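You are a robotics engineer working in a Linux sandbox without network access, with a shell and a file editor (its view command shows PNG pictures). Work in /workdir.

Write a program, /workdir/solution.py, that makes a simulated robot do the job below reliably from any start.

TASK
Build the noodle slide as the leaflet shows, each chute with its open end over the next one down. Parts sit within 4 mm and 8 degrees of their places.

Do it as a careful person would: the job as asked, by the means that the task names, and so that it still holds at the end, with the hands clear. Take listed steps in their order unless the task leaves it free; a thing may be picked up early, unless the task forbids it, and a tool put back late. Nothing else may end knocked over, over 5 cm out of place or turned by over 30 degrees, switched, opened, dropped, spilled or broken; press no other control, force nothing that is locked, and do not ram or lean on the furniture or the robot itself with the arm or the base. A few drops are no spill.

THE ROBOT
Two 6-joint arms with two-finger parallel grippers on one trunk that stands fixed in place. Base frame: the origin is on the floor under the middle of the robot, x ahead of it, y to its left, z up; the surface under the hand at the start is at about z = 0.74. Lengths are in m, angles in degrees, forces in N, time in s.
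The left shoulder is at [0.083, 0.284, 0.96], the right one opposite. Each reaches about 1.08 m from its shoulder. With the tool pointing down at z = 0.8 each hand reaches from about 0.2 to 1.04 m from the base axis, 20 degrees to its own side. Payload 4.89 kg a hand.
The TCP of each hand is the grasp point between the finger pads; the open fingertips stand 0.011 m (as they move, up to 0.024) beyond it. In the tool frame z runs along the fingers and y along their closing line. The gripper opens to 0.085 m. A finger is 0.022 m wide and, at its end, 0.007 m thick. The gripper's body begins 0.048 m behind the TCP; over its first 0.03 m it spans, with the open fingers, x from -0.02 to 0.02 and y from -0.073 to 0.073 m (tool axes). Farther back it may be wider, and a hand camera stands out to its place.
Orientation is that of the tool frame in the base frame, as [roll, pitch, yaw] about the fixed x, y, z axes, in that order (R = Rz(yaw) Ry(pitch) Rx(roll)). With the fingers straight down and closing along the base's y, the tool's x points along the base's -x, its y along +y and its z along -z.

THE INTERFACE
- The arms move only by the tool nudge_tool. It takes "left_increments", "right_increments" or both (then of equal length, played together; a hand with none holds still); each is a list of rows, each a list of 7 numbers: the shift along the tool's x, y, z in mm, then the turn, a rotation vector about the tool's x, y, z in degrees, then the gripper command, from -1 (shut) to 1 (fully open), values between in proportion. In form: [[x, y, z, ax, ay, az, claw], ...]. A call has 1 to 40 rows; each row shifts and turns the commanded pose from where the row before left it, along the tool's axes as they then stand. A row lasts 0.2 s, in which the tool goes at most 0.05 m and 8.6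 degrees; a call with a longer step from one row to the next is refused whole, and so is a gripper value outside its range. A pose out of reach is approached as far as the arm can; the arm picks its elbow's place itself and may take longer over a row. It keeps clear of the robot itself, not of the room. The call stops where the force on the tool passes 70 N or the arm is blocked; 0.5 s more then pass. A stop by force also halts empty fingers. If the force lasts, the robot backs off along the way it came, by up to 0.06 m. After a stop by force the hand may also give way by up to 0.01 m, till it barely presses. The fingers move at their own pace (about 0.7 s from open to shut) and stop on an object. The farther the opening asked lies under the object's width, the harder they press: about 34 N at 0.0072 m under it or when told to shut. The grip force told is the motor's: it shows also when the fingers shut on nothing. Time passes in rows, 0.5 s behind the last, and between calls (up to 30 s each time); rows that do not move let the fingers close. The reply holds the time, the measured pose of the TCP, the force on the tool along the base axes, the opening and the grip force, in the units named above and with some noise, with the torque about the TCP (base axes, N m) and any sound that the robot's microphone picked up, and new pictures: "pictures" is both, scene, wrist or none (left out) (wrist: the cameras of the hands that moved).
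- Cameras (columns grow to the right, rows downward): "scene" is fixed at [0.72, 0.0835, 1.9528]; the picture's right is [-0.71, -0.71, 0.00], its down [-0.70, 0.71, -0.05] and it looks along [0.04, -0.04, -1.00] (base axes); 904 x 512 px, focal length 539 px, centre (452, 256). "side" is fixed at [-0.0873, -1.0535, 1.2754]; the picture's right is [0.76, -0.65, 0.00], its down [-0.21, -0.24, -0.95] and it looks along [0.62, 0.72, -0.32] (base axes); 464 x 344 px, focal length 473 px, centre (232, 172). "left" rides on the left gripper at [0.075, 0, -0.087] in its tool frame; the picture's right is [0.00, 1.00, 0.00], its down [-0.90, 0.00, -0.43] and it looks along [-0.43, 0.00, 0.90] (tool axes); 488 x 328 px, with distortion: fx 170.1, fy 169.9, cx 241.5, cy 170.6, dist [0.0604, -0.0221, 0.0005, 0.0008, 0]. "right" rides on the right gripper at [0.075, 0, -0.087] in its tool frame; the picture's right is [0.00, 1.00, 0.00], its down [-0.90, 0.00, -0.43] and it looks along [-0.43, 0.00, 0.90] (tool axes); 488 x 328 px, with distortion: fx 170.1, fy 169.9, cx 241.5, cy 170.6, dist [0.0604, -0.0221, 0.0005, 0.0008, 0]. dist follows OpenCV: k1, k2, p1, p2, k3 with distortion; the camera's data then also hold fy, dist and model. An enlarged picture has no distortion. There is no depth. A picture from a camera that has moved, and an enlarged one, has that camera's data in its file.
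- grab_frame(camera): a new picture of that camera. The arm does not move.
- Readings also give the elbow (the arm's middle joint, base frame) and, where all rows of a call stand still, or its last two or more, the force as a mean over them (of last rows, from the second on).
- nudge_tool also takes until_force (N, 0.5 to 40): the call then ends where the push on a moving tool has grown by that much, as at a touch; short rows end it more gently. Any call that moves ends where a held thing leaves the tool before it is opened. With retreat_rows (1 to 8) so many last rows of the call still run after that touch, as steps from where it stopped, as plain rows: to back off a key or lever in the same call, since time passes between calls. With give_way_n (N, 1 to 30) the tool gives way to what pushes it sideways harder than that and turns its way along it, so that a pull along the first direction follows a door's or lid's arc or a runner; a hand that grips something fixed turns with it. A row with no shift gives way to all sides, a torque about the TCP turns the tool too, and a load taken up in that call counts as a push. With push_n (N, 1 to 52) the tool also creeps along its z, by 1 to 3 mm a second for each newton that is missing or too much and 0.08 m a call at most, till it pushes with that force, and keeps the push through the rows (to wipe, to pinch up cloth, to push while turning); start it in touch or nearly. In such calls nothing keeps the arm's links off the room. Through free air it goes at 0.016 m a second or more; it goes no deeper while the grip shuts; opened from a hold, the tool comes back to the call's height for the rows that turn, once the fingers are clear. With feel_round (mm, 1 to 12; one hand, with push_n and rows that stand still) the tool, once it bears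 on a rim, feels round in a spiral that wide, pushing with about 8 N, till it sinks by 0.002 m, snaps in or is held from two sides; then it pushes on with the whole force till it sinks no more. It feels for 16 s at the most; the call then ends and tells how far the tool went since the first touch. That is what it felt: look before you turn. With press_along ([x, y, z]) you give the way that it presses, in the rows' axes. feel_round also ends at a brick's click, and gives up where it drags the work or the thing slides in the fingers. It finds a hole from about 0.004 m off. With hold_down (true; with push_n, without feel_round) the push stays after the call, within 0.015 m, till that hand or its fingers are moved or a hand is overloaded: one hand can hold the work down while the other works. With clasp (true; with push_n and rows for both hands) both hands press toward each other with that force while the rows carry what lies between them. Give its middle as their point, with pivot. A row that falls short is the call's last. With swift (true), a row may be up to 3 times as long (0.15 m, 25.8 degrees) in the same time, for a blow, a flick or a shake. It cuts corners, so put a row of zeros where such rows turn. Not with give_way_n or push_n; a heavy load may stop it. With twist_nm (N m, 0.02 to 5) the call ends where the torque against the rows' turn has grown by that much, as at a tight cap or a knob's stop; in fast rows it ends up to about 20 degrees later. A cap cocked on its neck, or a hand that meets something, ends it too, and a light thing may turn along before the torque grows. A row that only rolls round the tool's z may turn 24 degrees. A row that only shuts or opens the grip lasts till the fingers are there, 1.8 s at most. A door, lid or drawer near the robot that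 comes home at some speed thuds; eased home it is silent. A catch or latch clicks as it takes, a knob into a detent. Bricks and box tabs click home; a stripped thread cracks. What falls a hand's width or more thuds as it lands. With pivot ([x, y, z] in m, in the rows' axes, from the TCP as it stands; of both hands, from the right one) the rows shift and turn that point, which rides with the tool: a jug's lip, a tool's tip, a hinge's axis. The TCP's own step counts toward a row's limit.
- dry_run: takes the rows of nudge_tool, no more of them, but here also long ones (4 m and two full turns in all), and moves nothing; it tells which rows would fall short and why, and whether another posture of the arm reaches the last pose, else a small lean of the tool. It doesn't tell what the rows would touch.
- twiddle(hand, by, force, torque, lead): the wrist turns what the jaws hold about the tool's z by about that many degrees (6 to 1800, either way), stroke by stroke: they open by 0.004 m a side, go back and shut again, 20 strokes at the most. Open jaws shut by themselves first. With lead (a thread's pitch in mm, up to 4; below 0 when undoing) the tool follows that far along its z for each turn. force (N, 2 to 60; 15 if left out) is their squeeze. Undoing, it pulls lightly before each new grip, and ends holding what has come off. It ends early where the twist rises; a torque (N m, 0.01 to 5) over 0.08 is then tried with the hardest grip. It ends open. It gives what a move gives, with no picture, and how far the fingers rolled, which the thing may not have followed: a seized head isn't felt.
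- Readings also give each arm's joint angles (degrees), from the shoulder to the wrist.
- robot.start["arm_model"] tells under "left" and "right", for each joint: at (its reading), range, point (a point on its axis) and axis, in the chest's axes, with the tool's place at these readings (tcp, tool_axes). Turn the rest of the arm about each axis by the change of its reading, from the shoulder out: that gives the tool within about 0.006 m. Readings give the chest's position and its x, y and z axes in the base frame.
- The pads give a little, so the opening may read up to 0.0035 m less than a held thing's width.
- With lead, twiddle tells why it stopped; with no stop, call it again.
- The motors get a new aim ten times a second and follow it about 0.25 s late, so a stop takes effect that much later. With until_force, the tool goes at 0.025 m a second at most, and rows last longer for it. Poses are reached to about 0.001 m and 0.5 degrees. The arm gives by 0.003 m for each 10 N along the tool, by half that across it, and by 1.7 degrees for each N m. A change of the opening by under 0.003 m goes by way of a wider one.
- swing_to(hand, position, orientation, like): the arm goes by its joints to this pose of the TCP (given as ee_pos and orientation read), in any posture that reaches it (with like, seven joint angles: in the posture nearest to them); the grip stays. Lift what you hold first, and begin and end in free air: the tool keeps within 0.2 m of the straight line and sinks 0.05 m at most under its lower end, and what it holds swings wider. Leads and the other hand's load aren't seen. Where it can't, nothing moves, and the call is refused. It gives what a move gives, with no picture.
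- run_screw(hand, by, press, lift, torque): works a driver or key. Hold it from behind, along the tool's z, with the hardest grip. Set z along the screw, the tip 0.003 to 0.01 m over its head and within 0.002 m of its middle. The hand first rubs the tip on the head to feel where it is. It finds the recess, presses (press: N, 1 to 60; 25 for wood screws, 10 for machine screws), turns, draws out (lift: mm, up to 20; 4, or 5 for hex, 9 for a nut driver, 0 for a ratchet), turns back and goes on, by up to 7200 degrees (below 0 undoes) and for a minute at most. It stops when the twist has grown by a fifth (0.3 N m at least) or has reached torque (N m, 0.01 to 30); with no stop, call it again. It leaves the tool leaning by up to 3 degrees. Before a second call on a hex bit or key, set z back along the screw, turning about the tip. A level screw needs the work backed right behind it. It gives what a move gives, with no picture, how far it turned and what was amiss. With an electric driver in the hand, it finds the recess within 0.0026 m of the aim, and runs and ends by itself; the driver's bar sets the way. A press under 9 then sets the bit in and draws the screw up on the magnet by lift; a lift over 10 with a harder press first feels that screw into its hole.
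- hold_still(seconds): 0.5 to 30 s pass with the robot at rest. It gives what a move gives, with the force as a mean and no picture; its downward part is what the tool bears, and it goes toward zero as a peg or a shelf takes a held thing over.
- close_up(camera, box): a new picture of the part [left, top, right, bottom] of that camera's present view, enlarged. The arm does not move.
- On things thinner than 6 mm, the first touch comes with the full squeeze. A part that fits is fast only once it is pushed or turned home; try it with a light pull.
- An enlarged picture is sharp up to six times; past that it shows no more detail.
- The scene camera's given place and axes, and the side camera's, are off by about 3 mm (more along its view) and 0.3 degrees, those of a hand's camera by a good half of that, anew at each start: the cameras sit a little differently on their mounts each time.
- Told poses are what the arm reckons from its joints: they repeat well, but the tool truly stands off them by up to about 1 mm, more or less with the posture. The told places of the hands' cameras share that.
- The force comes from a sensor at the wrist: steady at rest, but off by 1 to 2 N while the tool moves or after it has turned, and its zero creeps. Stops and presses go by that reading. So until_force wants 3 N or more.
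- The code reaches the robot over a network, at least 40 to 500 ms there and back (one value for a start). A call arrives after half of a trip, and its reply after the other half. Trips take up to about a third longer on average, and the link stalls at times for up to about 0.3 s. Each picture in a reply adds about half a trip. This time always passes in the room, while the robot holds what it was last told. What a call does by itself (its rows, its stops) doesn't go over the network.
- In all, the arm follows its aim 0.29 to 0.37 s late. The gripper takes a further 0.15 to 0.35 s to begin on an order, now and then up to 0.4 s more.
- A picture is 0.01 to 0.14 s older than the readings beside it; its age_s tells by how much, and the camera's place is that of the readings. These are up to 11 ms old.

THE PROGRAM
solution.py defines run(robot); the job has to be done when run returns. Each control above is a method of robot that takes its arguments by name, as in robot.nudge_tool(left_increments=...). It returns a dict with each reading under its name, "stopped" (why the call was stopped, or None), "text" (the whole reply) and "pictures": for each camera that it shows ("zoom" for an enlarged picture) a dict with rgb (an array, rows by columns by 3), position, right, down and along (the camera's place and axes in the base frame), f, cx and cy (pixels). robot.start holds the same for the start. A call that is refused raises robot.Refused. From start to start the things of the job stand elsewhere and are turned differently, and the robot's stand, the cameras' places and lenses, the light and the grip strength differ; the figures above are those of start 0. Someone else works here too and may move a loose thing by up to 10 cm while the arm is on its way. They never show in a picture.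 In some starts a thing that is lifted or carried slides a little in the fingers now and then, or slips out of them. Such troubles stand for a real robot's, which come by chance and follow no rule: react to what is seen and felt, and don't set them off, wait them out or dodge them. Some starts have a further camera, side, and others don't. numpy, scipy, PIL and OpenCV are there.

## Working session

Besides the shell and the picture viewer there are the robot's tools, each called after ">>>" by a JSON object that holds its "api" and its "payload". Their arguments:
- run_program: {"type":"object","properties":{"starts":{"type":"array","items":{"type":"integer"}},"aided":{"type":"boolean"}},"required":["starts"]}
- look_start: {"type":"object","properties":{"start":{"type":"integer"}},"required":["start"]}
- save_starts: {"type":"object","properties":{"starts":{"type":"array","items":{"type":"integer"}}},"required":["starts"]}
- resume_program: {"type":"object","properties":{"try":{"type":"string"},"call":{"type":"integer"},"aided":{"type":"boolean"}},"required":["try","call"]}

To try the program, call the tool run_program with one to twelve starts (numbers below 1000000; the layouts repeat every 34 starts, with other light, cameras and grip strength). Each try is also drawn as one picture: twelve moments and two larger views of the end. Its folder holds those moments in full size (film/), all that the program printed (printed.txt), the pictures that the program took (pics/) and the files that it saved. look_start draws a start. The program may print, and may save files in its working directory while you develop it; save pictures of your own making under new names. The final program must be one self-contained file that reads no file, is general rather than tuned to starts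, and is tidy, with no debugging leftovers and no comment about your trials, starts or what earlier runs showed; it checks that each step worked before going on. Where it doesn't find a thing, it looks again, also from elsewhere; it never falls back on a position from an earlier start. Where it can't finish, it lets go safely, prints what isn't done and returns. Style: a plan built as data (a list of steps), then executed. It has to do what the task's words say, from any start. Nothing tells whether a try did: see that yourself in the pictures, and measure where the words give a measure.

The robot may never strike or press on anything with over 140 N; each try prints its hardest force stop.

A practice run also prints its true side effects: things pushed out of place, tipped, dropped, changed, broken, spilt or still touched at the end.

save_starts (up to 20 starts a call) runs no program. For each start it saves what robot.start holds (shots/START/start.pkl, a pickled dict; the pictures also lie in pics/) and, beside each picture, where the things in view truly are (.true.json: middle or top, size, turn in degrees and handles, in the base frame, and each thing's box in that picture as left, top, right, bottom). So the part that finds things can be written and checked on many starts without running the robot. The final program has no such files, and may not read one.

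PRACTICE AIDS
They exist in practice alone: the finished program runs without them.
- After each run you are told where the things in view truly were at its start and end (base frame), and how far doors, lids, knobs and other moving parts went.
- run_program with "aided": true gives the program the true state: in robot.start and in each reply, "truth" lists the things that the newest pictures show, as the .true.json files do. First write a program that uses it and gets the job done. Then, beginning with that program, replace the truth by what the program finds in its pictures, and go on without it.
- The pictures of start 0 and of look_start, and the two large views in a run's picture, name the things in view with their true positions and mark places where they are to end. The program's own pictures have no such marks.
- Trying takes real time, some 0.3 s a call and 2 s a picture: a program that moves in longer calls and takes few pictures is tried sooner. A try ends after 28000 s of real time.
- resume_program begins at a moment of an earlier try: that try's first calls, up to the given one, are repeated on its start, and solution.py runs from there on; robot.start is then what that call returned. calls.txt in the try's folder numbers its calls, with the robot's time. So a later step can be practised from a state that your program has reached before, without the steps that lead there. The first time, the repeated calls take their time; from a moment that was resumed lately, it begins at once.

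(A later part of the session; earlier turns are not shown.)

```bash
cd /workdir && cat src/25_kinds.py && cat dev/plan_test.py && cat dev/build.sh
```

```text
# ---------------------------------------------------------------- the kinds of parts

class Grip:
    """A way to hold a part: the pads meet it at centre, and their tips reach bite beyond that.
    The fingers open by spare more than its width."""

    def __init__(self, centre, frame, width, bite, cost, spare=13):
        self.width, self.cost, self.spare = width * MM, cost, spare * MM
        self.pose = shift(*np.multiply(centre, MM)) @ frame @ shift(0, 0, bite * MM - finger_tip(self.width))
        self.opening = self.width + self.spare
        self.fits = None


def corner_grip(level, frame, width, deep, cost):
    """Aslant on a round body, with the foremost corners of the pads at a level and so deep past its axis."""
    onward = unit(frame[:3, 2] * (1, 1, 0))
    across = frame[:3, 0] * math.copysign(1, frame[:3, 0] @ onward)
    return Grip(level * Z_AXIS + deep * onward - 11 * across, frame, width, 0, cost)


def post_grips(height):
    """Round the shaft; for a post that lies, aslant with the pads' corners, and in a narrow place
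    also tightly, by the peg or by the ends."""
    levels = ((height - 17, 15, 0), (height / 2, 8, 1)) if height > 50 else ((24, 9, 0), (26, 5, 0.4), (18, 8, 1))
    grips = [Grip((0, 0, level), pointing(heading, lean), 26, bite, cost + (lean < 0))
             for heading in range(0, 360, 15) for lean in range(-135, 136, 15) for level, bite, cost in levels]
    for heading, lean, side in itertools.product(range(0, 360, 6), (30, 45, 60, 75, 105, 120, 135), (-1, 1)):
        level, frame = height / 2 + (11 if lean < 90 else -7), pointing(heading, side * lean)
        grips += [corner_grip(level, frame, 26, deep, cost + (side < 0)) for deep, cost in ((8.8, 3), (5, 8))]
    for heading, lean in itertools.product(range(0, 360, 10), (-90, 90)):
        frame = pointing(heading, lean)
        grips += [Grip((0, 0, level), frame, 26, 3, 6, 6) for level in range(0, height, 8)]
        grips.append(Grip((0, 0, height + 14), frame, 12, 5, 7, 11))
        grips += [Grip((0, 0, 24), frame @ turn(Z_AXIS, 90), 48, 3, 7, 6)] * (height < 50)
    return grips


def trough_grips(x, frame, cost):
    """Across a chute's trough, or on one of its walls, at a place along it."""
    axis = np.array([x, 0, 34.3 - x * 0.052])
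    for roll in (0, -8, 8, -15, 15, -22, 22, -29, 29):
        yield Grip(axis - 0.8 * Z_AXIS, turn(X_AXIS, roll) @ frame, 40, 10 + abs(roll) / 12, cost + (roll / 13) ** 2)
    for side, roll in itertools.product((-1, 1), (8, 18, 27, 36)):
        rolled, half = turn(X_AXIS, -side * roll), math.radians(roll + 7.3)
        inner = 17 * math.cos(half)  # the inner pad spans a chord from the rim to its tip
        yield Grip(axis + carry(rolled, side * (inner + 20.4) / 2 * Y_AXIS), rolled @ frame, 20.4 - inner,
                   17 * math.sin(half) + 1, cost + 5 + roll / 12, 13 - roll / 8)


def chute_grips():
    """On the trough, or on the plate at its closed end, past the nearer rim; for one that has
    fallen over also across that plate, or round the foot."""
    grips = []
    for heading, lean in itertools.product((0, 180), range(-135, 136, 15)):
        for x in (0, -25, 25, -50, 50) if abs(lean) <= 45 else (0, -25, 25):
            grips += trough_grips(x, pointing(heading, lean), (lean < 0) + (x / 25) ** 2)
        if abs(lean) <= 60:
            frame = turn(Y_AXIS, 3) @ pointing(heading + 90, lean)
            way = math.copysign(1, frame[1, 2])
            centre = np.array([-68.5, -17 * way, 40.8]) + 14 * way * np.cross(X_AXIS, frame[:3, 2])
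            grips.append(Grip(centre, frame, 4, 11 + lean ** 2 / 240, 6 + (lean < 0)))
            grips += [Grip((-63, 0, 28.6), turn(Y_AXIS, 3) @ turn(X_AXIS, roll) @ pointing(heading, lean), 23.3, 7, 7)
                      for roll in (-90, 90)]
    for heading, side in itertools.product(range(0, 360, 15), (-1, 1)):
        grips += [Grip((0, 0, 1), pointing(heading, side * lean), 26.4, bite, 6 + (side < 0))
                  for lean, bite in ((120, 2), (135, 3), (150, 4), (180, 9))]
    return grips


def spout_grips():
    """Round the body or the nozzle; for a spout that lies, under the nozzle."""
    grips = [Grip((0, 0, level), pointing(heading, lean), 30, bite, cost + (lean < 0))
             for heading in (0, 9, 18, 162, 171, 180, 189, 198, 342, 351) for lean in range(-135, 136, 15)
             for level, bite, cost in ((24, 9, 0), (26, 5, 0.4), (18, 8, 1))]
    for heading, lean in itertools.product((70, 80, 90, 100, 110, 250, 260, 270, 280, 290), range(-135, 136, 15)):
        frame, cost = pointing(heading, lean), 6 + (lean < 0)
        if abs(lean) >= 30:
            grips += [Grip((0, 0, level), frame, 30, bite, cost - level / 4)
                      for level, bite in ((0, 3), (4, 3), (7, 3), (7, 7))]
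        if abs(lean) in (45, 60):
            grips += [corner_grip(level, frame, 30, 5.5, cost) for level in (10, 12, 14, 17)]
    return grips + [Grip((35, 0, 25.2), turn(Y_AXIS, 7) @ turn(X_AXIS, roll) @ pointing(heading, lean), 14, 6, 6)
                    for roll in range(0, 360, 15) for heading in (0, 180) for lean in (-15, 0, 15)]


def cup_grips():
    """On the rim; for a cup that has fallen over also round its foot."""
    grips = []
    for spun, side in itertools.product(turns(Z_AXIS, 15), (-1, 1)):
        rim, wall = carry(spun, np.array([38, 0, 35])), spun @ turn(Y_AXIS, 8)
        grips += [Grip(rim, wall @ pointing(side * 90, lean), 6, 6, lean < 0) for lean in range(-60, 61, 15)]
        grips += [Grip((0, 0, 5), spun @ pointing(0, side * lean), 70, 9, 8 + (side < 0))
                  for lean in range(75, 181, 15)]
    return grips


def stub_grip(frame, outward):
    """On one end of the wheel's axle, with the corners of the pads just short of the disc."""
    across = frame[:3, 0] * math.copysign(1, frame[:3, 0] @ outward)
    overlap = 4.8 / (across - frame[:3, 2]).dot(outward)
    return Grip(20.5 * outward + (11 - overlap) * across, frame, 6, overlap, 8)


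def wheel_grips():
    """Across the discs or by the axle's ends; for a wheel that has fallen also by one disc or one end."""
    grips = []
    for spin, heading in itertools.product(range(0, 360, 15), (0, 180)):
        spun = turn(Y_AXIS, spin)
        grips += [Grip((0, 0, 0), spun @ pointing(heading + 90, lean), 44, 7 - abs(lean) / 15, 0.5 + (lean < 0))
                  for lean in range(-45, 46, 15)]
        grips.append(Grip((0, 0, 0), spun @ pointing(heading), 48, 8, 0))
        for lean in range(-90, 91, 15):
            frame = spun @ pointing(heading + 90, lean)
            outward = Y_AXIS * math.copysign(1, -frame[1, 2] if lean else heading - 90)
            grips += [stub_grip(frame, outward)] + [Grip(12 * outward, frame, 44, 5, 7)] * (abs(lean) > 30)
    return grips


class Kind:
    """A sort of thing. rests are the ways it can lie, the proper one first; twins are the turns
    that leave it the same; depth is how far it goes down into its seat."""

    def __init__(self, name, shape, colours, rests=(), twins=(np.eye(4),), grips=(), depth=12, height=0):
        self.name, self.shape, self.colours, self.grips = name, shape, colours, grips
        self.grip_poses, self.grip_costs = np.array([g.pose for g in grips]), np.array([g.cost for g in grips])
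        self.twins, self.depth, self.height = np.array(twins), depth * MM, height * MM
        self.rests = [shift(0, 0, -carry(r, shape.corners)[:, 2].min()) @ r for r in (np.eye(4), *rests)]


def turns(axis, step):
    return [turn(axis, angle) for angle in range(0, 360, step)]


SITES = {'first peg': (-132.1, 80.4, 14), 'second peg': (-40.1, 80.4, 14), 'third peg': (64.9, 80.4, 14),
         'fourth peg': (124.9, 32.4, 14), 'fifth peg': (76.9, -31.6, 14),
         'ring': (-89.9, -34.8, 15.7), 'forks': (-12.1, -31.6, 42)}
PEGS = [site for site in SITES if site.endswith('peg')]

BASE = Kind('base', base_shape(SITES), (BLUE, WHITE, DARK))
LEAFLET = Kind('leaflet', leaflet_shape(), (WHITE,))
LEAFLET.rests = [np.eye(4)]
LONG_POST = Kind('long post', post_shape(72, GREEN), (GREEN, PALE), [turn(X_AXIS, 90)], turns(Z_AXIS, 90),
                 post_grips(72), height=72)
SHORT_POST = Kind('short post', post_shape(36, YELLOW), (YELLOW,), [turn(X_AXIS, 90)], turns(Z_AXIS, 90),
                  post_grips(36), height=36)
CHUTE = Kind('chute', chute_shape(), (GREEN, PALE),
             [turn(Y_AXIS, -16), turn(X_AXIS, 78), turn(X_AXIS, -78), turn(Y_AXIS, -93), turn(Y_AXIS, 177)],
             grips=chute_grips())
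SPOUT = Kind('spout', spout_shape(), (RED,),
             [turn(Y_AXIS, 10) @ turn(X_AXIS, 90), turn(Y_AXIS, 10) @ turn(X_AXIS, -90), turn(Y_AXIS, 175)],
             grips=spout_grips())
CUP = Kind('cup', cup_shape(), (YELLOW,), [turn(X_AXIS, 76), turn(X_AXIS, 180)], turns(Z_AXIS, 15), cup_grips(),
           depth=6)
WHEEL = Kind('water wheel', wheel_shape(), (BROWN,), [turn(X_AXIS, 60)],
             [flip @ spin for flip in turns(Z_AXIS, 180) for spin in turns(Y_AXIS, 15)], wheel_grips(), depth=32)
from util import *
import time,types
TN={'long post':LONG_POST,'short post':SHORT_POST,'chute':CHUTE,'spout':SPOUT,'water wheel':WHEEL,'noodle slide base':BASE}
def world(s):
    f=f'/workdir/dev/w{s}.pkl'
    st=pickle.load(open(f'/workdir/shots/{s}/start.pkl','rb')); v=View(st['pictures']['scene']); v.balance(FOREGROUND)
    if not os.path.exists(f):
        T=find_table(v); out=[]
        for t in truth(s):
            k=TN[t['name']]; out.append((k.name,at(*t['centre'],t['yaw'])@turn(Y_AXIS,-t['tilt'] if k is CHUTE else 0)@shift(*-k.shape.middle)))
        l=find_large(v,LEAFLET,T); out.append(('leaflet',l))
        F=find_parts(v,[CUP],T,v.paint(np.zeros_like(v.blind),LEAFLET.shape.hulls,l),lambda p:TABLE+.002)
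        out.append(('cup',max(F,key=lambda f:f[0])[2])); pickle.dump((T,out),open(f,'wb'))
    T,out=pickle.load(open(f,'rb'))
    return st,v,T,[Thing(KN[n],P) for n,P in out]
def why(job,part,goals):
    k=part.kind; O=Obstacles(job.things(part)); print('  ',k.name,desc(part.pose),'->',desc(goals[0]))
    for label,poses in (('take',[part.pose]),('give',goals[:4])):
      for arm in job.arms:
        R=collections.Counter()
        for P in poses:
            c=awkwardness(arm,P@k.grip_poses,k.depth+.015)
            for i in np.nonzero(np.isfinite(c))[0]:
                g=k.grips[i]; T=P@g.pose
                if not suits(k,g): R['self']+=1; continue
                if has_room(arm,O,k,P,g,floor_by(Thing(k,P),0)): R['OK']+=1; R['min']=min(R.get('min',99),round(c[i]+g.cost,1)); continue
                q=arm.linkage.solve(T)[0]; G=Gripper.at(g.opening); d=G.distances(carry(inverse(T),O.points))
                if d.min()<.003: R['body%d'%(d.argmin()//2)]+=1
                elif carry(T,G.corners)[:,2].min()<LOW+.001: R['floor']+=1
                elif O.clearance(arm,q,g.opening,floor=TABLE)<.003: R['link']+=1
                else: R['back']+=1
        print('     ',label,arm.side,dict(R))
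class Sim(Job):
    def inspect(s,arm,part): part.inspected=True; return [0]
    def take(s,arm,part,grip,views):
        tool=part.pose@grip.pose; arm.opening=grip.opening; s.travel(arm,tool@BACKED_OFF); arm.follow([tool]); arm.opening=0; arm.width=grip.width
        if part.kind is WHEEL and not s.stands: s.stands.append(Thing(WHEEL,part.pose))
        part.ride_on(arm); arm.load,arm.grip=part,grip; s.lift(arm)
        s.out.append('%s:%s%d%s'%(part.kind.name[:2],arm.side[0],180-tilt_of(tool),'/w%d/c%.0f'%(grip.width*1000,grip.cost) if grip.cost>1.5 else ''))
    def check_hold(s,arm): pass
    def examine(s,part): part.inspected=True; return True
    def measure_seat(s,arm,step): return s.place_of(step)
    def confirm(s,arm,step,part): s.record(step,part)
    def set_down(s,arm,stage): s.out[-1]+='>(%d,%d)'%tuple(stage[:2,3]*1000); Job.set_down(s,arm,stage)
    def is_bare(s,points):
        p=points.reshape(-1,3); ok=((p[:,:2]>s.table[0]+.015)&(p[:,:2]<s.table[1]-.015)).all(1)
        b=carry(inverse(s.base.pose),p); ok&=(abs(b[:,0])>.156)|(abs(b[:,1])>.108); ok&=p[:,0]<1.01
        for x,y in s.trays: ok&=(abs(p[:,0]-x)>.163)|(abs(p[:,1]-y)>.128)
        ok&=cKDTree(s.first).query(p[:,:2])[0]>.004
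        return ok.reshape(points.shape[:-1])
def send(arm,twists,**k):
    for t in twists:
        arm.pose=arm.pose@from_twist(t)
        if not arm.linkage.solve(arm.pose)[1]:
            q=arm.linkage.solve(arm.pose)[0]
            if q[2]<3 or abs(q[5])>175: arm.bad=q.round()
    if arm.opening: arm.width=arm.opening
    return False
Arm.send=send
def make(s,seed=0):
    st,v,T,things=world(s); job=Sim(types.SimpleNamespace(start=st)); job.table=T; job.out=[]
    job.base=[t for t in things if t.kind is BASE][0]; job.base.pose=levelled(job.base.pose,TABLE); job.leaflet=[t for t in things if t.kind is LEAFLET][0]
    job.loose=[t for t in things if t.kind.grips]; w=[t for t in things if t.kind is WHEEL][0].pose
    job.trays=[(T[0,0]+.21,T[0,1]+.26),(T[0,0]+.21,T[0,1]+.89)]
    for t in job.loose:
        if t.kind is CUP: t.pose=at(*t.pose[:2,3],.742)
    R=np.random.default_rng(seed*100+s)
    def clear(t):
        P=carry(t.pose,t.shape.cloud); O=Obstacles([u for u in job.things(t)]); b=carry(inverse(job.base.pose),P)
        return O.distance(P)>.012 and (t is job.base or not ((abs(b[:,0])<.16)&(abs(b[:,1])<.112)).any()) and P[:,0].min()>T[0,0] and not (lambda l:((l[:,0]>0)&(abs(l[:,1])<.22)).any())(carry(inverse(job.leaflet.pose),P))
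    def rand(t):
        while 1:
            t.pose=at(R.uniform(T[0,0]+.03,T[0,0]+.5),R.uniform(T[0,1]+.05,T[0,1]+.6) if t.kind in(CHUTE,SPOUT) else R.uniform(T[0,1]+.55,T[0,1]+1.28),TABLE,R.uniform(0,360))
            if clear(t) and min(np.linalg.norm(t.pose[:2,3]-(.083,y)) for y in(.284,-.284))<1.0: break
    if seed:
        yaw=R.choice([-90,90,0,180],p=[.4,.2,.2,.2])+R.uniform(-6,6); flat=abs(math.sin(math.radians(yaw)))>.5
        job.base.pose=at(T[0,0]+(R.uniform(.22,.285) if flat else R.uniform(.19,.23)),T[0,1]+.585+R.uniform(-.03,.03)*(1 if flat else 2.5),TABLE,yaw)
        job.leaflet.pose=shift(max(0,job.base.corners[:,0].max()+.012-job.leaflet.pose[0,3]))@job.leaflet.pose
    for k in KINDS:
        while job.missing(k): job.loose.append(Thing(k,np.eye(4))); rand(job.loose[-1])
    for t in job.loose:
        if seed and t.kind is not WHEEL and (not clear(t) or R.random()<.3): rand(t)
    job.first=np.concatenate([carry(t.pose,t.shape.cloud)[:,:2] for t in job.loose])
    for a in job.arms: a.pose=a.rest; a.wall=T[1,1]
    return job
def play(job,tag):
    t0=time.time(); step=None
    try:
        job.clear_round_slide(); job.out.append('|')
        for step in job.to_do(): job.do(step)
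    except Setback as e:
        print(tag,'FAIL',e,step and step.site,'base',desc(job.base.pose),' '.join(job.out[-3:]))
        if os.environ.get('WHY') and step:
            for p in [p for p in job.loose if p.kind is step.kind][:2]: why(job,p,job.place_of(step)@step.kind.twins)
        return
    odd=[o for o in job.out if '/' in o or '>' in o or o=='|' or int(o[4:])>45]
    print(tag,'ok %.0fs'%(time.time()-t0),' '.join(odd),*[a.bad for a in job.arms if hasattr(a,'bad')],flush=True)
if __name__=='__main__':
    for a in sys.argv[1:]:
        s,seed=map(int,(a+'.0').split('.')[:2]); play(make(s,seed),a)
#!/bin/bash
cd /workdir
cat src/*.py > solution.py
[ "$1" = final ] || cat dev/debug.py >> solution.py
if [ "$1" = drops ]; then echo "_SALT, _FIRST = ${2:-0}, ${3:-0}" >> solution.py; cat dev/drops.py >> solution.py; fi
python3 -c "
import time; t=time.time(); import solution; print('ok %.1f'%(time.time()-t))"
```

```bash
cd /workdir && sed -n 1,400p src/60_job.py
```

```text
# ---------------------------------------------------------------- the plan

Step = collections.namedtuple('Step', 'number kind site facing', defaults=[0])

PLAN = [  # the leaflet's steps; facing is the turn of a chute's open end or the nozzle on the base
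    Step(2, WHEEL, 'forks'),
    Step(2, CUP, 'ring'),
    Step(3, LONG_POST, 'first peg'),
    Step(3, LONG_POST, 'second peg'),
    Step(3, LONG_POST, 'third peg'),
    Step(3, LONG_POST, 'fourth peg'),
    Step(3, SHORT_POST, 'fifth peg'),
    Step(4, LONG_POST, 'first peg'),
    Step(4, LONG_POST, 'second peg'),
    Step(4, SHORT_POST, 'first peg'),
    Step(4, SHORT_POST, 'third peg'),
    Step(5, CHUTE, 'fifth peg', 180),
    Step(6, CHUTE, 'fourth peg', -90),
    Step(7, CHUTE, 'third peg'),
    Step(8, CHUTE, 'second peg'),
    Step(9, SPOUT, 'first peg')]

KINDS = list(dict.fromkeys(step.kind for step in PLAN))
PEG = Shape(peg(0, 0, 0, DARK))
PATIENCE = 6  # attempts in a row that may end without the slide growing

Match = collections.namedtuple('Match', 'quality pose')


def steps_under(step):
    return [s for s in PLAN[:PLAN.index(step)] if s.site == step.site]


def seat_of(step):
    """The pose that the leaflet gives a step's part, in the frame of the base."""
    height = sum(s.kind.height for s in steps_under(step))
    return shift(*np.multiply(SITES[step.site], MM) + height * Z_AXIS) @ turn(Z_AXIS, step.facing)


def faces_of(things):
    return [carry(thing.pose, thing.shape.faces) for thing in things]


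def around(points, margin):
    """Corners of the box that holds the points with a margin."""
    return np.array(list(itertools.product(*zip(points.min(0) - margin, points.max(0) + margin))))


def levelled(pose, height=None):
    yaw = math.degrees(math.atan2(pose[1, 0] - pose[0, 1], pose[0, 0] + pose[1, 1]))
    return shift(*pose[:2, 3], pose[2, 3] if height is None else height) @ turn(Z_AXIS, yaw)


def refine(shape, pose, views, loose, screens=(), frame=None, reach=5.0, spin=False):
    """Agreement and pose after a fit; with spin, the turn of a post's square peg is searched for too."""
    start = pose
    pose = fit(shape, pose, views, loose, frame, screens, reach)
    if spin and shape in (LONG_POST.shape, SHORT_POST.shape):
        twist = max((turn(Z_AXIS, angle) for angle in range(-45, 45, 5)),
                    key=lambda twist: agreement(shape, pose @ twist, views, screens))
        pose = fit(shape, pose @ twist, views, loose, frame, screens, 1.5, prior=start @ twist)
    return Match(agreement(shape, pose, views, screens), pose)


def best_of(matches):
    return max(matches, key=lambda match: match.quality)


class Job:
    """What is known of the table, and the actions that build the slide."""

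    def __init__(self, robot):
        self.robot = robot
        self.arms = [Arm(robot, 'left'), Arm(robot, 'right')]
        self.table = self.base = self.leaflet = self.overview = None
        self.loose, self.built, self.stands = [], {}, []
        self.banned = []
        self.scene_mount = np.eye(4)

    # ------------------------------------------------------------ what stands where

    def things(self, without=None):
        """Everything on the table."""
        things = [self.base, self.leaflet, *self.loose, *self.built.values()]
        things += [] if without and without.kind is WHEEL else self.stands
        return [t for t in things if t and t is not without and t.carrier not in self.arms]

    def curtains(self, without):
        """Copies of the built chutes and of loose parts that rest high up. They fill the room under
        these, out of which nothing can be lifted."""
        roofs = [thing for thing in self.things(without) if thing.kind is CHUTE or thing in self.loose]
        return [Thing(roof.kind, shift(z=-drop) @ roof.pose) for roof in roofs
                for drop in np.arange(0.03, roof.corners[:, 2].min() - TABLE, 0.03)]

    def is_roofed(self, part):
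        return Obstacles(self.curtains(part)).distance(carry(part.pose, part.shape.cloud)) < 3 * MM

    def obstacles_without(self, part):
        return Obstacles(self.things(part) + self.curtains(part))

    def is_reachable(self, part, obstacles):
        """Whether a part could be carried to a free spot if there were only these obstacles."""
        chooser = Chooser(self.arms, self.arms, lambda _: obstacles, self.is_bare, headroom=0)
        return chooser.relayed(part, None, self.free_spots()) is not None

    def screens(self, without):
        return faces_of(t for t in self.things(without) if t not in self.stands)

    def slide(self):
        """The base with what is built on it, and the faces of the other things."""
        members = [(BASE.shape, np.eye(4))] + [(part.shape, part.local) for part in self.built.values()]
        return Assembly(members), faces_of(t for t in self.things() if t in self.loose or t is self.leaflet)

    def to_do(self):
        return [step for step in PLAN if step not in self.built]

    def missing(self, kind):
        return sum(step.kind is kind for step in self.to_do()) - sum(part.kind is kind for part in self.loose)

    def place_of(self, step):
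        return self.base.pose @ seat_of(step)

    def on_base(self, point):
        x, y, _ = carry(inverse(self.base.pose), point) / MM
        return abs(x) < 155 and abs(y) < 107

    def level_at(self, point):
        """The height of what a thing at that point lies on."""
        return TABLE + (15 if self.on_base(point) else 2) * MM

    def is_bare(self, points):
        """Whether the table showed bare under each point."""
        under = self.overview.pixels(points * (1, 1, 0) + TABLE * Z_AXIS)
        inside = ((points[..., :2] > self.table[0] + 0.015) & (points[..., :2] < self.table[1] - 0.015)).all(-1)
        return inside & (self.overview.lookup(self.overview.labels, under, OTHER) == WOOD)

    def free_spots(self):
        """Places on the bare table where a part can be set down."""
        (near, right), (_, left) = self.table
        grid = np.array(list(itertools.product(np.arange(near, 1.02, 0.02), np.arange(right, left, 0.02), [TABLE])))
        return grid[self.is_bare(grid[:, None] + np.r_[circle(25, 0, count=12), circle(12, 0, count=6)] * MM).all(1)]

    # ------------------------------------------------------------ moving

    def travel(self, arm, goal):
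        """Bring an arm to a pose by a clear way, with the other arm out of the way."""
        for other in self.arms:
            if other is not arm and goal is not arm.rest:
                self.park(other)
        stops = route(arm, Obstacles(self.things()), goal)
        if stops is None:
            raise Setback(f'there is no clear way for the {arm.side} arm')
        poses = []
        for leg in zip(stops, stops[1:]):
            if np.abs(leg[1] - leg[0]).max() > 0.05:
                poses += [arm.linkage.place(joints)[0] for joints in sweep(arm, leg, 29 * MM, 7)]
                poses.append(poses[-1])
        arm.follow(poses, pause=2)

    def park(self, arm):
        if gap(arm.pose, arm.rest)[0] > 0.03:
            self.travel(arm, arm.rest)

    def arm_near(self, point):
        return self.arms[int(point[1] < 0)]

    def lookout(self, arm, point, distance, spin):
        """A pose from which a hand looks at a point, with its wrist spun by about so much; or None."""
        heading = math.degrees(math.atan2(*(point - arm.linkage.root)[1::-1]))
        obstacles = Obstacles(self.things())
        for farther, lean, more in itertools.product((0, 0.04, 0.08, 0.12), (15, 30, 45), (0, 20, -20)):
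            pose = shift(*point) @ pointing(heading, lean) @ turn(Z_AXIS, spin + more) @ shift(z=-distance - farther)
            if arm.linkage.solve(pose)[0][2] > 25 and obstacles.allow(arm, pose, arm.opening, 20 * MM, arm.load):
                return pose
        return None

    def views_of(self, arm, point, distance, spins, cuts=(None,)):
        """Pictures from several sides of a point; cuts are the sets of points to take a picture of."""
        for spin in spins:
            pose = self.lookout(arm, point, distance, spin)
            if pose is not None:
                self.travel(arm, pose)
                yield from (arm.look(points, past_load=True) for points in cuts)

    def views_round(self, arm, part, count=2, margin=10 * MM):
        """Close pictures of a part from several sides."""
        views = self.views_of(arm, part.middle, 0.08 + margin, (80, -80, 0, 150), [around(part.corners, margin)])
        return list(itertools.islice(views, count))

    # ------------------------------------------------------------ surveying the table

    def scene_view(self, zoom=3):
        """The scene camera's picture, stitched from close-ups of the table."""
        whole = self.robot.grab_frame(camera='scene')['pictures']['scene']
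        plain = View(whole)
        table = plain.paint(np.zeros_like(plain.blind), [oblong(580, 1200, -720, 720, 760) * MM])
        columns, rows = (np.linspace(0, size, zoom + 1).round().astype(int).tolist() for size in plain.size)
        boxes = [[left, top, right, bottom] for left, right in zip(columns, columns[1:])
                 for top, bottom in zip(rows, rows[1:]) if table[top:bottom, left:right].mean() > 0.02]
        tiles = [self.robot.close_up(camera='scene', box=box)['pictures']['zoom'] for box in boxes]
        view = View(stitch(whole, tiles, zoom), self.scene_mount)
        view.balance(FOREGROUND)
        return view

    def survey(self):
        """Look over the whole table with the arms drawn back, and account for every part."""
        for arm in self.arms:
            self.park(arm)
            arm.opening = FULL_OPENING
        view = self.overview = self.scene_view()
        self.loose = [part for part in self.loose if self.on_base(part.middle) or self.shows(part, view)]
        self.find_fixtures(view)
        if all(arm.calibrated for arm in self.arms):
            self.audit()
        else:
            self.calibrate()
        self.search()

    def find_fixtures(self, view):
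        """Find the table, the leaflet and the base."""
        self.table = find_table(view)
        for arm in self.arms:
            arm.wall = self.table[1, 1]
        self.find_leaflet([view])
        if self.base and self.follow_base([view]):
            return
        pose = find_large(view, BASE, self.table)
        if pose is None:
            raise Setback('the base is not to be seen')
        self.base = self.base or Thing(BASE, pose)
        self.base.pose = levelled(pose, TABLE)

    def find_leaflet(self, views):
        """Search the whole table for the leaflet, then its far half alone."""
        for view, nearest in itertools.product(views, (self.table[0, 0], self.table[:, 0].mean())):
            pose = find_large(view, LEAFLET, np.array([(nearest, self.table[0, 1]), self.table[1]]))
            if pose is not None:
                self.leaflet = Thing(LEAFLET, pose)
                return

    def follow_base(self, views):
        """Fit the slide near its known pose; tells whether it is there."""
        shape, screens = self.slide()
        firm, loose = (refine(shape, levelled(self.base.pose, TABLE), views,
                              spread((mm, mm, 0.2), (0.02, 0.02, mm / 4)), screens, reach=mm + 1.5) for mm in (1, 7))
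        quality, pose = loose if loose.quality > firm.quality + 0.05 else firm
        if quality > 0.35:
            self.base.pose = pose
        return quality > 0.35

    def calibrate(self):
        """Learn how the cameras sit and tint, from looks at the base from several sides."""
        quarters = [carry(self.base.pose, oblong(x - 60, x + 60, y - 50, y + 50, 20) * MM)
                    for x in (-95, 95) for y in (-55, 55)]
        loose, screens = spread((10, 10, 0.2), (0.02, 0.02, 2)), self.screens(self.base)
        for arm in self.arms:
            views = list(self.views_of(arm, self.base.middle, 0.13, (-110, 0, 110), [None] + quarters))
            wide = views[::1 + len(quarters)]
            if not views:
                raise Setback(f'the {arm.side} arm cannot look at the base')
            arm.gains = np.median([view.balance(FOREGROUND) for view in wide], axis=0)
            for view in views:
                view.develop(arm.gains)
            pose = fit(BASE.shape, self.base.pose, wide, loose, screens=screens, reach=14)
            for reach in (6, 2):
                pose = fit(BASE.shape, pose, views, loose, screens=screens, reach=reach, prior=self.base.pose,
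                           mount_loose=spread((2, 2, 3), 0.2))
            if agreement(BASE.shape, pose, views, screens) < 0.45:
                raise Setback(f'the {arm.side} camera does not show the base where it should be')
            self.base.pose, arm.mount, arm.calibrated = pose, views[0].mount, True
            self.find_leaflet([] if self.leaflet else wide)
        view = self.overview
        fit(BASE.shape, self.base.pose, [view], spread(0.01, 0.001), reach=14, mount_loose=spread((3, 3, 5), 0.3))
        self.scene_mount = view.mount
        self.find_fixtures(view)

    def shows(self, part, view):
        """Whether a picture shows a part where it is thought to be."""
        quality, pose = refine(part.shape, part.pose, [view], spread((3, 3, 0.3), (0.3, 0.3, 3)), self.screens(part),
                               reach=3)
        return quality > 0.33 and gap(pose, part.pose)[0] < 5 * MM

    def sits(self, part, views):
        """Whether close pictures show a part on the seat that its pose names."""
        quality, pose = refine(part.shape, part.pose, views, spread((1.5, 1.5, 3), (1.5, 1.5, 3)), self.screens(part),
                               reach=4)
        distance, angle = gap(pose, part.pose)
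        return quality > 0.42 and distance < 3.8 * MM and angle < 6

    def audit(self):
        """Check the built parts and whatever else is on the base. A part that has left its seat counts as
        loose again, and one that has come to sit on the next seat as built."""
        for step, part in reversed(list(self.built.items())):
            covered = any(step in steps_under(other) for other in self.built)
            if not covered and not self.shows(part, self.overview):
                views = self.views_round(self.arm_near(part.middle), part)
                if views and not self.sits(part, views):
                    self.loosen(step)
        for part in [part for part in self.loose if self.on_base(part.middle)]:
            self.examine(part)
        for step in self.to_do()[:1]:
            part = Thing(step.kind, self.place_of(step))
            if self.missing(step.kind) and self.sits(part, self.views_round(self.arm_near(part.middle), part)):
                self.record(step, part)

    def loosen(self, step):
        part = self.built.pop(step)
        part.ride_on(None)
        self.loose.append(part)
        return part

    def record(self, step, part):
        self.loose = [other for other in self.loose if other is not part]
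        part.carrier, part.local = self.base, seat_of(step)
        self.built[step] = part

    def add_parts(self, view, least=0.27, refuted=()):
        """Add the missing parts that a view shows with at least that quality; returns those open to doubt."""
        known, doubtful = np.zeros_like(view.blind), []
        for thing in self.things():
            if thing is not self.base and thing not in self.stands:
                view.paint(known, thing.shape.hulls, thing.pose)
        found = find_parts(view, [kind for kind in KINDS if self.missing(kind)], self.table,
                           cv2.dilate(known, np.ones((5, 5))), self.level_at,
                           faces_of([*self.loose, *self.built.values()]))
        for quality, kind, pose in sorted(found, key=lambda entry: -entry[0]):
            part = Thing(kind, pose)
            others = Obstacles([*self.loose, *self.built.values()])
            overlap = (others.tree.query(carry(pose, kind.shape.cloud))[0] < 4 * MM).mean()
            tried = any(other.kind is kind and math.dist(other.middle, part.middle) < 15 * MM for other in refuted)
            if quality > least and self.missing(kind) and overlap < 0.25 and not tried:
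                self.loose.append(part)
                if quality < 0.4 or upset(pose) or self.on_base(part.middle) or view is not self.overview:
                    doubtful.append(part)
        return doubtful

    def close_views(self):
        """Pictures from the hands, of the base and then of the whole table."""
        (near, right), (_, left) = self.table
        places = itertools.product((near + 0.1, near + 0.38), np.linspace(right + 0.13, left - 0.13, 5), [TABLE])
        yield from self.views_of(self.arm_near(self.base.middle), self.base.middle, 0.16, (0, 110, -110))
        for place in map(np.array, places):
            arm = self.arm_near(place)
            yield from self.views_of(arm, place, 0.16, (0, 120 * arm.linkage.sign))

    def search(self):
        """Find the missing parts, in the scene camera's picture or else from close by."""
        refuted, views = [], itertools.chain([self.overview], self.close_views())
        while any(map(self.missing, KINDS)) and (view := next(views, None)):
            for _ in range(3):
                doubtful = self.add_parts(view, 0.1 + 0.03 * len(refuted), refuted)
                failed = [part for part in doubtful if not self.examine(part)]
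                refuted += failed
                if not failed:
                    break

    # ------------------------------------------------------------ measuring a loose part

    def lookalikes(self, view, part):
        """A mask of where a view cannot tell a part's colours from those of other things."""
        mask = view.blind.copy()
        for other in self.things(part):
            if other.kind.colours == part.kind.colours and other not in self.stands:
                view.paint(mask, other.shape.hulls, other.pose)
        return mask

    def pin_down(self, part, views, starts):
        """The best match for a part in views from several sides: near some poses, or else however it lies."""
        def match(start):
            quality, pose = refine(part.shape, start, views, spread(10, 15), screens, reach=8, spin=True)
            return Match(quality * exposure(part.shape, pose, views, screens), pose)

        screens = self.screens(part)
        best = best_of(map(match, starts))
        if best.quality < 0.65:
            masks = [self.lookalikes(view, part) for view in views]
            best = best_of([best, *map(match, poses_anyhow(part.shape, part.middle, views, masks))])
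        return best

    def settle(self, part, match):
        """Take a good match for a part's pose, or else count the part as missing; tells which."""
        if match.quality > 0.4:
            part.pose, part.inspected = match.pose, True
        else:
            self.loose.remove(part)
        return part in self.loose

    def examine(self, part):
        """Go and look all round a part whose pose is in doubt; tells whether it is there."""
        views = self.views_round(self.arm_near(part.middle), part, 3, 30 * MM)
        part.inspected = True
        return not views or self.settle(part, self.pin_down(part, views, [part.pose]))

    def inspect(self, arm, part):
        """Measure a part from where the hand is; the pictures that it took, or None if the part has gone."""
        screens, view = self.screens(part), arm.look(around(part.corners, 8 * MM))
        _, _, guess = explain(view, [part.kind], view.pixels(part.middle), np.ones_like(view.blind),
                              self.lookalikes(view, part), self.level_at(part.middle), screens)
```

```bash
cd /workdir && sed -n 400,760p src/60_job.py
```

```text
                              self.lookalikes(view, part), self.level_at(part.middle), screens)
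        starts, views = [part.pose] + ([] if guess is None else [guess]), [view]
        standing, leaning = (spread((8, 8, 3), (tilt, tilt, 10)) for tilt in (0.15, 5))
        quality, pose = best_of(refine(part.shape, start, views, standing if tilt_of(start) < 2 else leaning, screens,
                                       spin=True) for start in starts)
        match = Match(quality * exposure(part.shape, pose, views, screens), pose)
        if quality > 0.25 and (match.quality < 0.55 or tilt_of(pose) > 2):
            views += self.views_round(arm, part)
            match = self.pin_down(part, views, [pose] + starts)
        return views if self.settle(part, match) else None

    # ------------------------------------------------------------ taking a part

    def choose(self, parts, goals, arms, spots):
        """The next carry for one of the parts: to a goal if one can be made, else to one of the spots."""
        parts = [part for part in parts if not self.is_roofed(part)]
        for headroom in (10 * MM, 0):
            chooser = Chooser(arms, self.arms, self.obstacles_without, self.is_bare, self.banned, headroom)
            plan = None if goals is None else chooser.direct(parts, goals)
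            plan = plan or next(filter(None, (chooser.relayed(part, goals, spots) for part in parts)), None)
            if plan:
                return plan
        return None

    def fetch(self, plan, goals, spots):
        """Go to the part of a planned carry and take it up; the carry as it then stands, or None."""
        arm, part = plan.arm, plan.part
        arm.opening = plan.grip.opening
        self.travel(arm, part.pose @ plan.grip.pose @ BACKED_OFF)
        views = self.inspect(arm, part)
        if views is None:
            self.add_parts(arm.look())
            if self.missing(part.kind):
                raise Setback(f'a {part.kind.name} is not where it was')
        plan = views and self.choose([part], goals, [arm], spots)
        if plan:
            self.take(arm, part, plan.grip, views)
        return plan

    def take(self, arm, part, grip, views):
        """Come down round a part, looking on the way, shut the fingers and lift it."""
        tool, name = part.pose @ grip.pose, part.kind.name
        self.banned.append(tool)
        arm.opening = grip.opening
        self.travel(arm, tool @ BACKED_OFF)
        arm.way_out = arm.pose
        screens, tilt = self.screens(part), 0.15 if tilt_of(part.pose) < 1 else 3
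        for back, stride in ((40, 8), (6, 4), (0, 2)):
            if arm.follow([part.pose @ grip.pose @ shift(z=-back * MM)], stride * MM, 2, until_force=6):
                raise Setback(f'the fingers met something near the {name}')
            if back:
                views = views + [arm.look(part.corners)]
                pose = fit(part.shape, part.pose, views, spread(3, (tilt, tilt, 3)), screens=screens, reach=3)
                if agreement(part.shape, pose, views[-1:], screens) < 0.3:
                    raise Setback(f'the {name} is not between the fingers')
                part.pose = pose
        arm.set_opening(0)
        if abs(arm.width - grip.width) > 6 * MM or arm.width < 0.8 * MM:
            raise Setback(f'the fingers did not shut on the {name} as they should')
        if part.kind is WHEEL and not self.stands:
            self.stands.append(Thing(WHEEL, part.pose))
        part.ride_on(arm)
        part.local = shift(y=-(part.local @ grip.pose)[1, 3]) @ part.local
        arm.load, arm.grip, arm.way_out = part, grip, None
        self.lift(arm)
        self.banned.pop()

    def lift(self, arm):
        """Raise the load straight up, off its seat and out from among what stands close round it."""
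        obstacles, part = Obstacles(self.things()), arm.load
        poses = [shift(z=part.kind.depth + rise * MM) @ arm.pose for rise in range(15, 200, 10)]
        clear = (pose for pose in poses if obstacles.allow(arm, pose, arm.width, 6 * MM, part))
        if arm.follow([next(clear, poses[0])], 5 * MM, until_force=20):
            raise Setback(f'the {part.kind.name} is caught on something')

    # ------------------------------------------------------------ placing a part

    def check_hold(self, arm):
        """Measure how the load sits in the fingers."""
        part = arm.load
        views = [arm.look(around(part.corners, 2 * MM))]
        pads, slipped = arm.pose @ shift(z=12 * MM), spread((5, 1, 5), (4, 8, 6))
        firm = refine(part.shape, part.pose, views, spread((0.7, 0.4, 0.7), (0.7, 0.7, 2)), (), pads, 2.5)
        loose = refine(part.shape, part.pose, views, slipped, (), pads, 6)
        if max(firm.quality, loose.quality) < 0.55 or gap(loose.pose, firm.pose)[1] > 3:
            slips = [shift(x * MM, 0, z * MM) @ turn(Y_AXIS, angle)
                     for x, z, angle in itertools.product((-8, 0, 8), (0, 10), (-25, 0, 25))]
            starts = [pads @ slip @ inverse(pads) @ part.pose for slip in slips + [turn(X_AXIS, a) for a in (-12, 12)]]
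            matches = [loose] + [refine(part.shape, start, views, slipped, (), pads, 6, True) for start in starts]
            loose = max(matches, key=lambda match: match.quality - gap(match.pose, part.pose)[1] / 350)
            loose = best_of([loose, refine(part.shape, loose.pose, views, slipped, (), pads, 6)])
        quality, pose = loose if loose.quality > firm.quality + 0.04 else firm
        if quality < 0.3:
            raise Setback(f'the {part.kind.name} does not show in the fingers')
        part.pose = pose

    def handiest(self, arm, goals):
        """The goal that the load can best be brought to as it is held, or None."""
        part = arm.load
        tools = goals @ inverse(part.local)
        costs = awkwardness(arm, tools, part.kind.depth + 15 * MM) + swing_cost(arm, arm.linkage.solve(tools)[0])
        obstacles = self.obstacles_without(part)
        for k in np.argsort(costs)[:np.isfinite(costs).sum()]:
            if all(obstacles.allow(arm, tools[k] @ shift(z=-back * MM), arm.grip.opening, MM, floor=TABLE)
                   for back in (0, 25, 50, 75)):
                return goals[k]
        return None

    def goal_on(self, arm, seat):
        goal = self.handiest(arm, seat @ arm.load.kind.twins)
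        if goal is None:
            raise Setback(f'the {arm.load.kind.name} cannot be put in place as it is held')
        return goal

    def viewpoint(self, arm, goal):
        """A pose near a goal from which the camera sees the seat past the load."""
        part = arm.load
        tool = goal @ inverse(part.local)
        marks = carry(goal, np.r_[circle(9, 12, count=8), circle(15, 0, count=8)] * MM)
        held = carry(inverse(arm.eye), np.r_[Gripper.at(arm.width).faces, carry(part.local, part.shape.faces)])
        others = faces_of(t for t in (*self.built.values(), self.leaflet)
                          if t and np.linalg.norm(t.pose[:2, 3] - goal[:2, 3]) > 10 * MM)
        others = np.concatenate(others + [held[:0]])
        options = []
        for rise, aside, heading in itertools.product((18, 35, 55), (15, 30, 45, 65), range(0, 360, 30)):
            offset = carry(turn(Z_AXIS, heading), np.array([aside, 0, rise]) * MM)
            pose = shift(*offset) @ shift(z=part.kind.depth) @ tool
            seen = carry(inverse(pose @ arm.eye), marks)
            lost = hidden(seen, np.concatenate([held, carry(inverse(pose @ arm.eye), others)]))
            lost |= (np.abs(seen[:, :2]) > seen[:, 2:] * (1.2, 0.85)).any(1)
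            options.append((300 * lost.mean() + aside + 0.7 * rise, len(options), pose))
        obstacles = Obstacles(self.things())
        for *_, pose in sorted(options):
            if obstacles.allow(arm, pose, arm.width, 10 * MM, part):
                return pose
        raise Setback(f'there is no room to bring the {part.kind.name} near its place')

    def measure_seat(self, arm, step):
        """The pose that a step's part is to take, as this hand's camera sees it."""
        if not self.follow_base([arm.look(past_load=True)]):
            raise Setback('the base is not where it was')
        seat, under = self.place_of(step), steps_under(step)
        if step.site not in PEGS:
            return seat
        views = [arm.look(carry(seat, around(PEG.corners, 14 * MM)), past_load=True)]
        if not under:
            return fit(PEG, seat, views, spread((0.7, 0.7, 0.01), 0.01), screens=self.screens(self.base), reach=2)
        post = self.built[under[-1]]
        quality, pose = refine(post.shape, post.pose, views, spread((1.5, 1.5, 0.02), (0.1, 0.1, 2)),
                               self.screens(post), reach=3)
        if quality < 0.3:
            raise Setback(f'the post on the {step.site} does not show')
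        top = levelled(pose @ shift(z=post.kind.height)) @ turn(Z_AXIS, step.facing)
        return between(top, shift(*(top - seat)[:3, 3]) @ seat, 0.6)

    def lower(self, arm, goal, depth):
        """Bring the load straight down to a pose, gently; how far short of it the load stopped."""
        tool = goal @ inverse(arm.load.local)
        if not any(arm.follow([shift(z=depth + above * MM) @ tool], 4 * MM, 2, until_force=5) for above in (8, 4, 1.5)):
            for force in (5, 8):
                arm.follow([shift(z=-1 * MM) @ tool], 1.5 * MM, 2, until_force=force)
                if not 2 * MM < arm.load.pose[2, 3] - goal[2, 3] < depth - 3 * MM:
                    break
        return arm.load.pose[2, 3] - goal[2, 3]

    def release(self, arm):
        """Open the fingers and draw the hand back."""
        arm.load.ride_on(None)
        arm.load, arm.way_out = None, arm.pose @ BACKED_OFF
        self.withdraw(arm)

    def withdraw(self, arm):
        arm.set_opening(min(max(arm.opening, arm.width + 12 * MM * (arm.opening == 0)), FULL_OPENING))
        way_out, arm.way_out = arm.way_out, None
        arm.follow([between(arm.pose, way_out, 0.4)], 6 * MM, 0)
        arm.follow([way_out], 12 * MM, 2)

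    def mount(self, arm, step):
        """Put the load on its seat, and see that it sits there."""
        part, depth = arm.load, arm.load.kind.depth
        self.banned.append(self.goal_on(arm, self.place_of(step)) @ inverse(part.local))
        twists = [turn(Z_AXIS, angle) for angle in (10, -10, 22, -22, 35, -35) if part.kind.height]
        shifts = [shift(*offset * MM) for offset in circle(2, 0, count=6)]
        for trials in ([np.eye(4)], [np.eye(4), *twists[:2]], shifts + twists[2:]):
            self.travel(arm, self.viewpoint(arm, self.goal_on(arm, self.place_of(step))))
            seat = self.measure_seat(arm, step)
            self.check_hold(arm)
            goal = self.goal_on(arm, seat)
            above = shift(z=depth + 15 * MM) @ goal @ inverse(part.local)
            self.travel(arm, above)
            if any(self.lower(arm, goal @ trial, depth) < 2.8 * MM for trial in trials):
                self.banned.pop()
                self.release(arm)
                part.pose = seat
                return self.confirm(arm, step, part)
            arm.follow([above], 5 * MM)
        raise Setback(f'the {part.kind.name} does not go onto the {step.site}')

    def confirm(self, arm, step, part):
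        """Count a part as built if pictures show it on its seat."""
        views = [arm.look(around(part.corners, 4 * MM))]
        if not self.sits(part, views) and not self.sits(part, views + self.views_round(arm, part)):
            raise Setback(f'the {part.kind.name} does not sit on the {step.site}')
        self.record(step, part)

    def set_down(self, arm, stage):
        """Put the load on the bare table."""
        part = arm.load
        self.travel(arm, shift(z=30 * MM) @ stage @ inverse(part.local))
        self.check_hold(arm)
        if self.lower(arm, stage, 0) > 5 * MM:
            raise Setback(f'the {part.kind.name} met something on its way down')
        self.release(arm)
        part.pose = shift(z=TABLE - carry(stage, part.shape.corners)[:, 2].min()) @ stage

    # ------------------------------------------------------------ the steps

    def do(self, step):
        """Carry a part to the step's place, by way of the table where one grip will not do."""
        for _ in range(8):
            parts = [part for part in self.loose if part.kind is step.kind]
            if not parts:
                raise Setback(f'no {step.kind.name} is to be seen')
            goals, spots = self.place_of(step) @ step.kind.twins, self.free_spots()
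            plan = self.choose(parts, goals, self.arms, spots)
            if plan is None and not self.make_room(parts, Thing(step.kind, goals[0])):
                raise Setback(f'no grip is free on a {step.kind.name}')
            if plan and (plan := self.fetch(plan, goals, spots)):
                if plan.stage is None:
                    return self.mount(plan.arm, step)
                self.set_down(plan.arm, plan.stage)
        raise Setback(f'no {step.kind.name} could be brought to the {step.site}')

    def make_room(self, parts, *places):
        """Look at wanted parts from close by, or else move away a loose part that is near them or the places;
        tells whether either was done."""
        for part in parts:
            if not part.inspected:
                self.examine(part)
                return True
        wanted = np.concatenate([thing.corners for thing in (*parts, *places)])
        gaps = {part: Obstacles([part]).distance(wanted) for part in self.loose if part not in parts}
        return any(self.move_aside(part) for part in sorted(gaps, key=gaps.get) if gaps[part] < 0.07)

    def take_down(self, part):
        """Take off the part that was built last, if the slide shuts in a loose one; tells whether it was done."""
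        fixed = [thing for thing in self.things(part) if not thing.kind.grips or thing.kind is WHEEL]
        if not self.built or not self.is_reachable(part, Obstacles(fixed)):
            return False
        step = list(self.built)[-1]
        top = self.loosen(step)
        moved = self.move_aside(top)
        if not moved and top in self.loose:
            self.record(step, top)
        return moved

    def whole_slide(self):
        """What is fixed or built, with the parts that are still to come."""
        standing = [thing for thing in self.things() if thing not in self.loose + self.stands]
        return Obstacles(standing + [Thing(step.kind, self.place_of(step)) for step in self.to_do()[:-1]])

    def clear_round_slide(self):
        """Move out the loose parts that lie on the base or that the growing slide would shut in."""
        slide = self.whole_slide()
        chooser = Chooser(self.arms, self.arms, lambda _: slide, self.is_bare)
        for part in sorted(self.loose, key=lambda part: -part.middle[2]):
            if part.kind is not WHEEL and (self.on_base(part.middle) or not chooser.is_handy(part)):
                self.dig_out(part)

    def dig_out(self, part):
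        """Move a part aside, after whatever shuts it in."""
        for _ in PLAN:
            if self.move_aside(part) or part not in self.loose:
                return
            shut_in = self.is_roofed(part) or not self.is_reachable(part, self.obstacles_without(part))
            if not (shut_in and (self.make_room([part]) or self.take_down(part))):
                return

    def move_aside(self, part):
        """Put a part on a spot as open as can be reached; tells whether a way was found to do so."""
        spots = self.free_spots()
        approaches = spots[:, None] - np.outer((0, 0.05, 0.1), X_AXIS)
        room = np.minimum(self.whole_slide().tree.query(approaches)[0].min(1) - 0.03,
                          Obstacles(self.loose).tree.query(spots)[0])
        for wide in (spots[room > least] for least in (0.06, 0.05, 0.035, 0.015)):
            plan = part in self.loose and part.kind is not WHEEL and self.choose([part], None, self.arms, wide)
            if plan and (plan := self.fetch(plan, None, wide)):
                self.set_down(plan.arm, plan.stage)
                return True
        return False

    def resting_poses(self, part):
        """Sets of poses in which a part could be left: on its stand, upright on a free spot, or as it hangs."""
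        yield from (stand.pose @ WHEEL.twins for stand in self.stands if part.kind is WHEEL)
        spots = sorted(self.free_spots(), key=lambda spot: math.dist(spot, part.middle))
        chooser = Chooser((), (), self.obstacles_without, self.is_bare)
        for rest in (part.kind.rests[0], part.pose):
            low = carry(rest, part.shape.corners)[:, 2].min()
            centred = shift(*-carry(rest, part.shape.middle)[:2], -low) @ rest
            for spot in spots[::3]:
                stages = [shift(*spot) @ spin @ centred for spin in turns(Z_AXIS, 30)]
                yield np.reshape([stage for stage in stages if chooser.fits_at(part, stage)], (-1, 4, 4))

    def put_away(self, arm):
        """Get rid of the load gently: on a free spot if it can be brought to one, else where it is."""
        part = arm.load
        try:
            self.lift(arm)
            stages = (self.handiest(arm, poses) for poses in self.resting_poses(part) if len(poses))
            for stage in itertools.islice((stage for stage in stages if stage is not None), 1):
                self.travel(arm, shift(z=50 * MM) @ stage @ inverse(part.local))
        except Setback as setback:
            if not arm.holds():
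                raise
            print('Setback:', setback)
        arm.follow([shift(z=TABLE - 20 * MM - part.corners[:, 2].min()) @ arm.pose], 3 * MM, 2, until_force=4)
        self.release(arm)

    def free_hands(self):
        """After a setback, set down what is held and draw the hands out from among the parts."""
        for arm in self.arms:
            if arm.load and arm.holds():
                self.put_away(arm)
            elif arm.load:
                self.loose.remove(arm.load)
                arm.load = None
                arm.follow([shift(z=20 * MM) @ arm.pose], 6 * MM)
            elif arm.way_out is not None:
                self.withdraw(arm)

    def attempt(self):
        """Take stock and build what is left; tells whether the slide was found complete."""
        self.free_hands()
        self.survey()
        if not self.to_do():
            return True
        self.clear_round_slide()
        for step in self.to_do():
            self.do(step)
        return False


def guarded(action, *arguments):
    """The result of an action, or None if it ran into trouble."""
    try:
        return action(*arguments)
    except Exception as trouble:
        print(f'{type(trouble).__name__}: {trouble}')
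        return None


def run(robot):
    job = Job(robot)
    most, vain = 0, 0
    while vain < PATIENCE and not guarded(job.attempt):
        most, vain = (len(job.built), 0) if len(job.built) > most else (most, vain + 1)
    guarded(job.free_hands)
    for arm in job.arms:
        guarded(job.park, arm)
    if job.to_do():
        print('Not done:', ', '.join(f'{step.kind.name} on the {step.site}' for step in job.to_do()))
```

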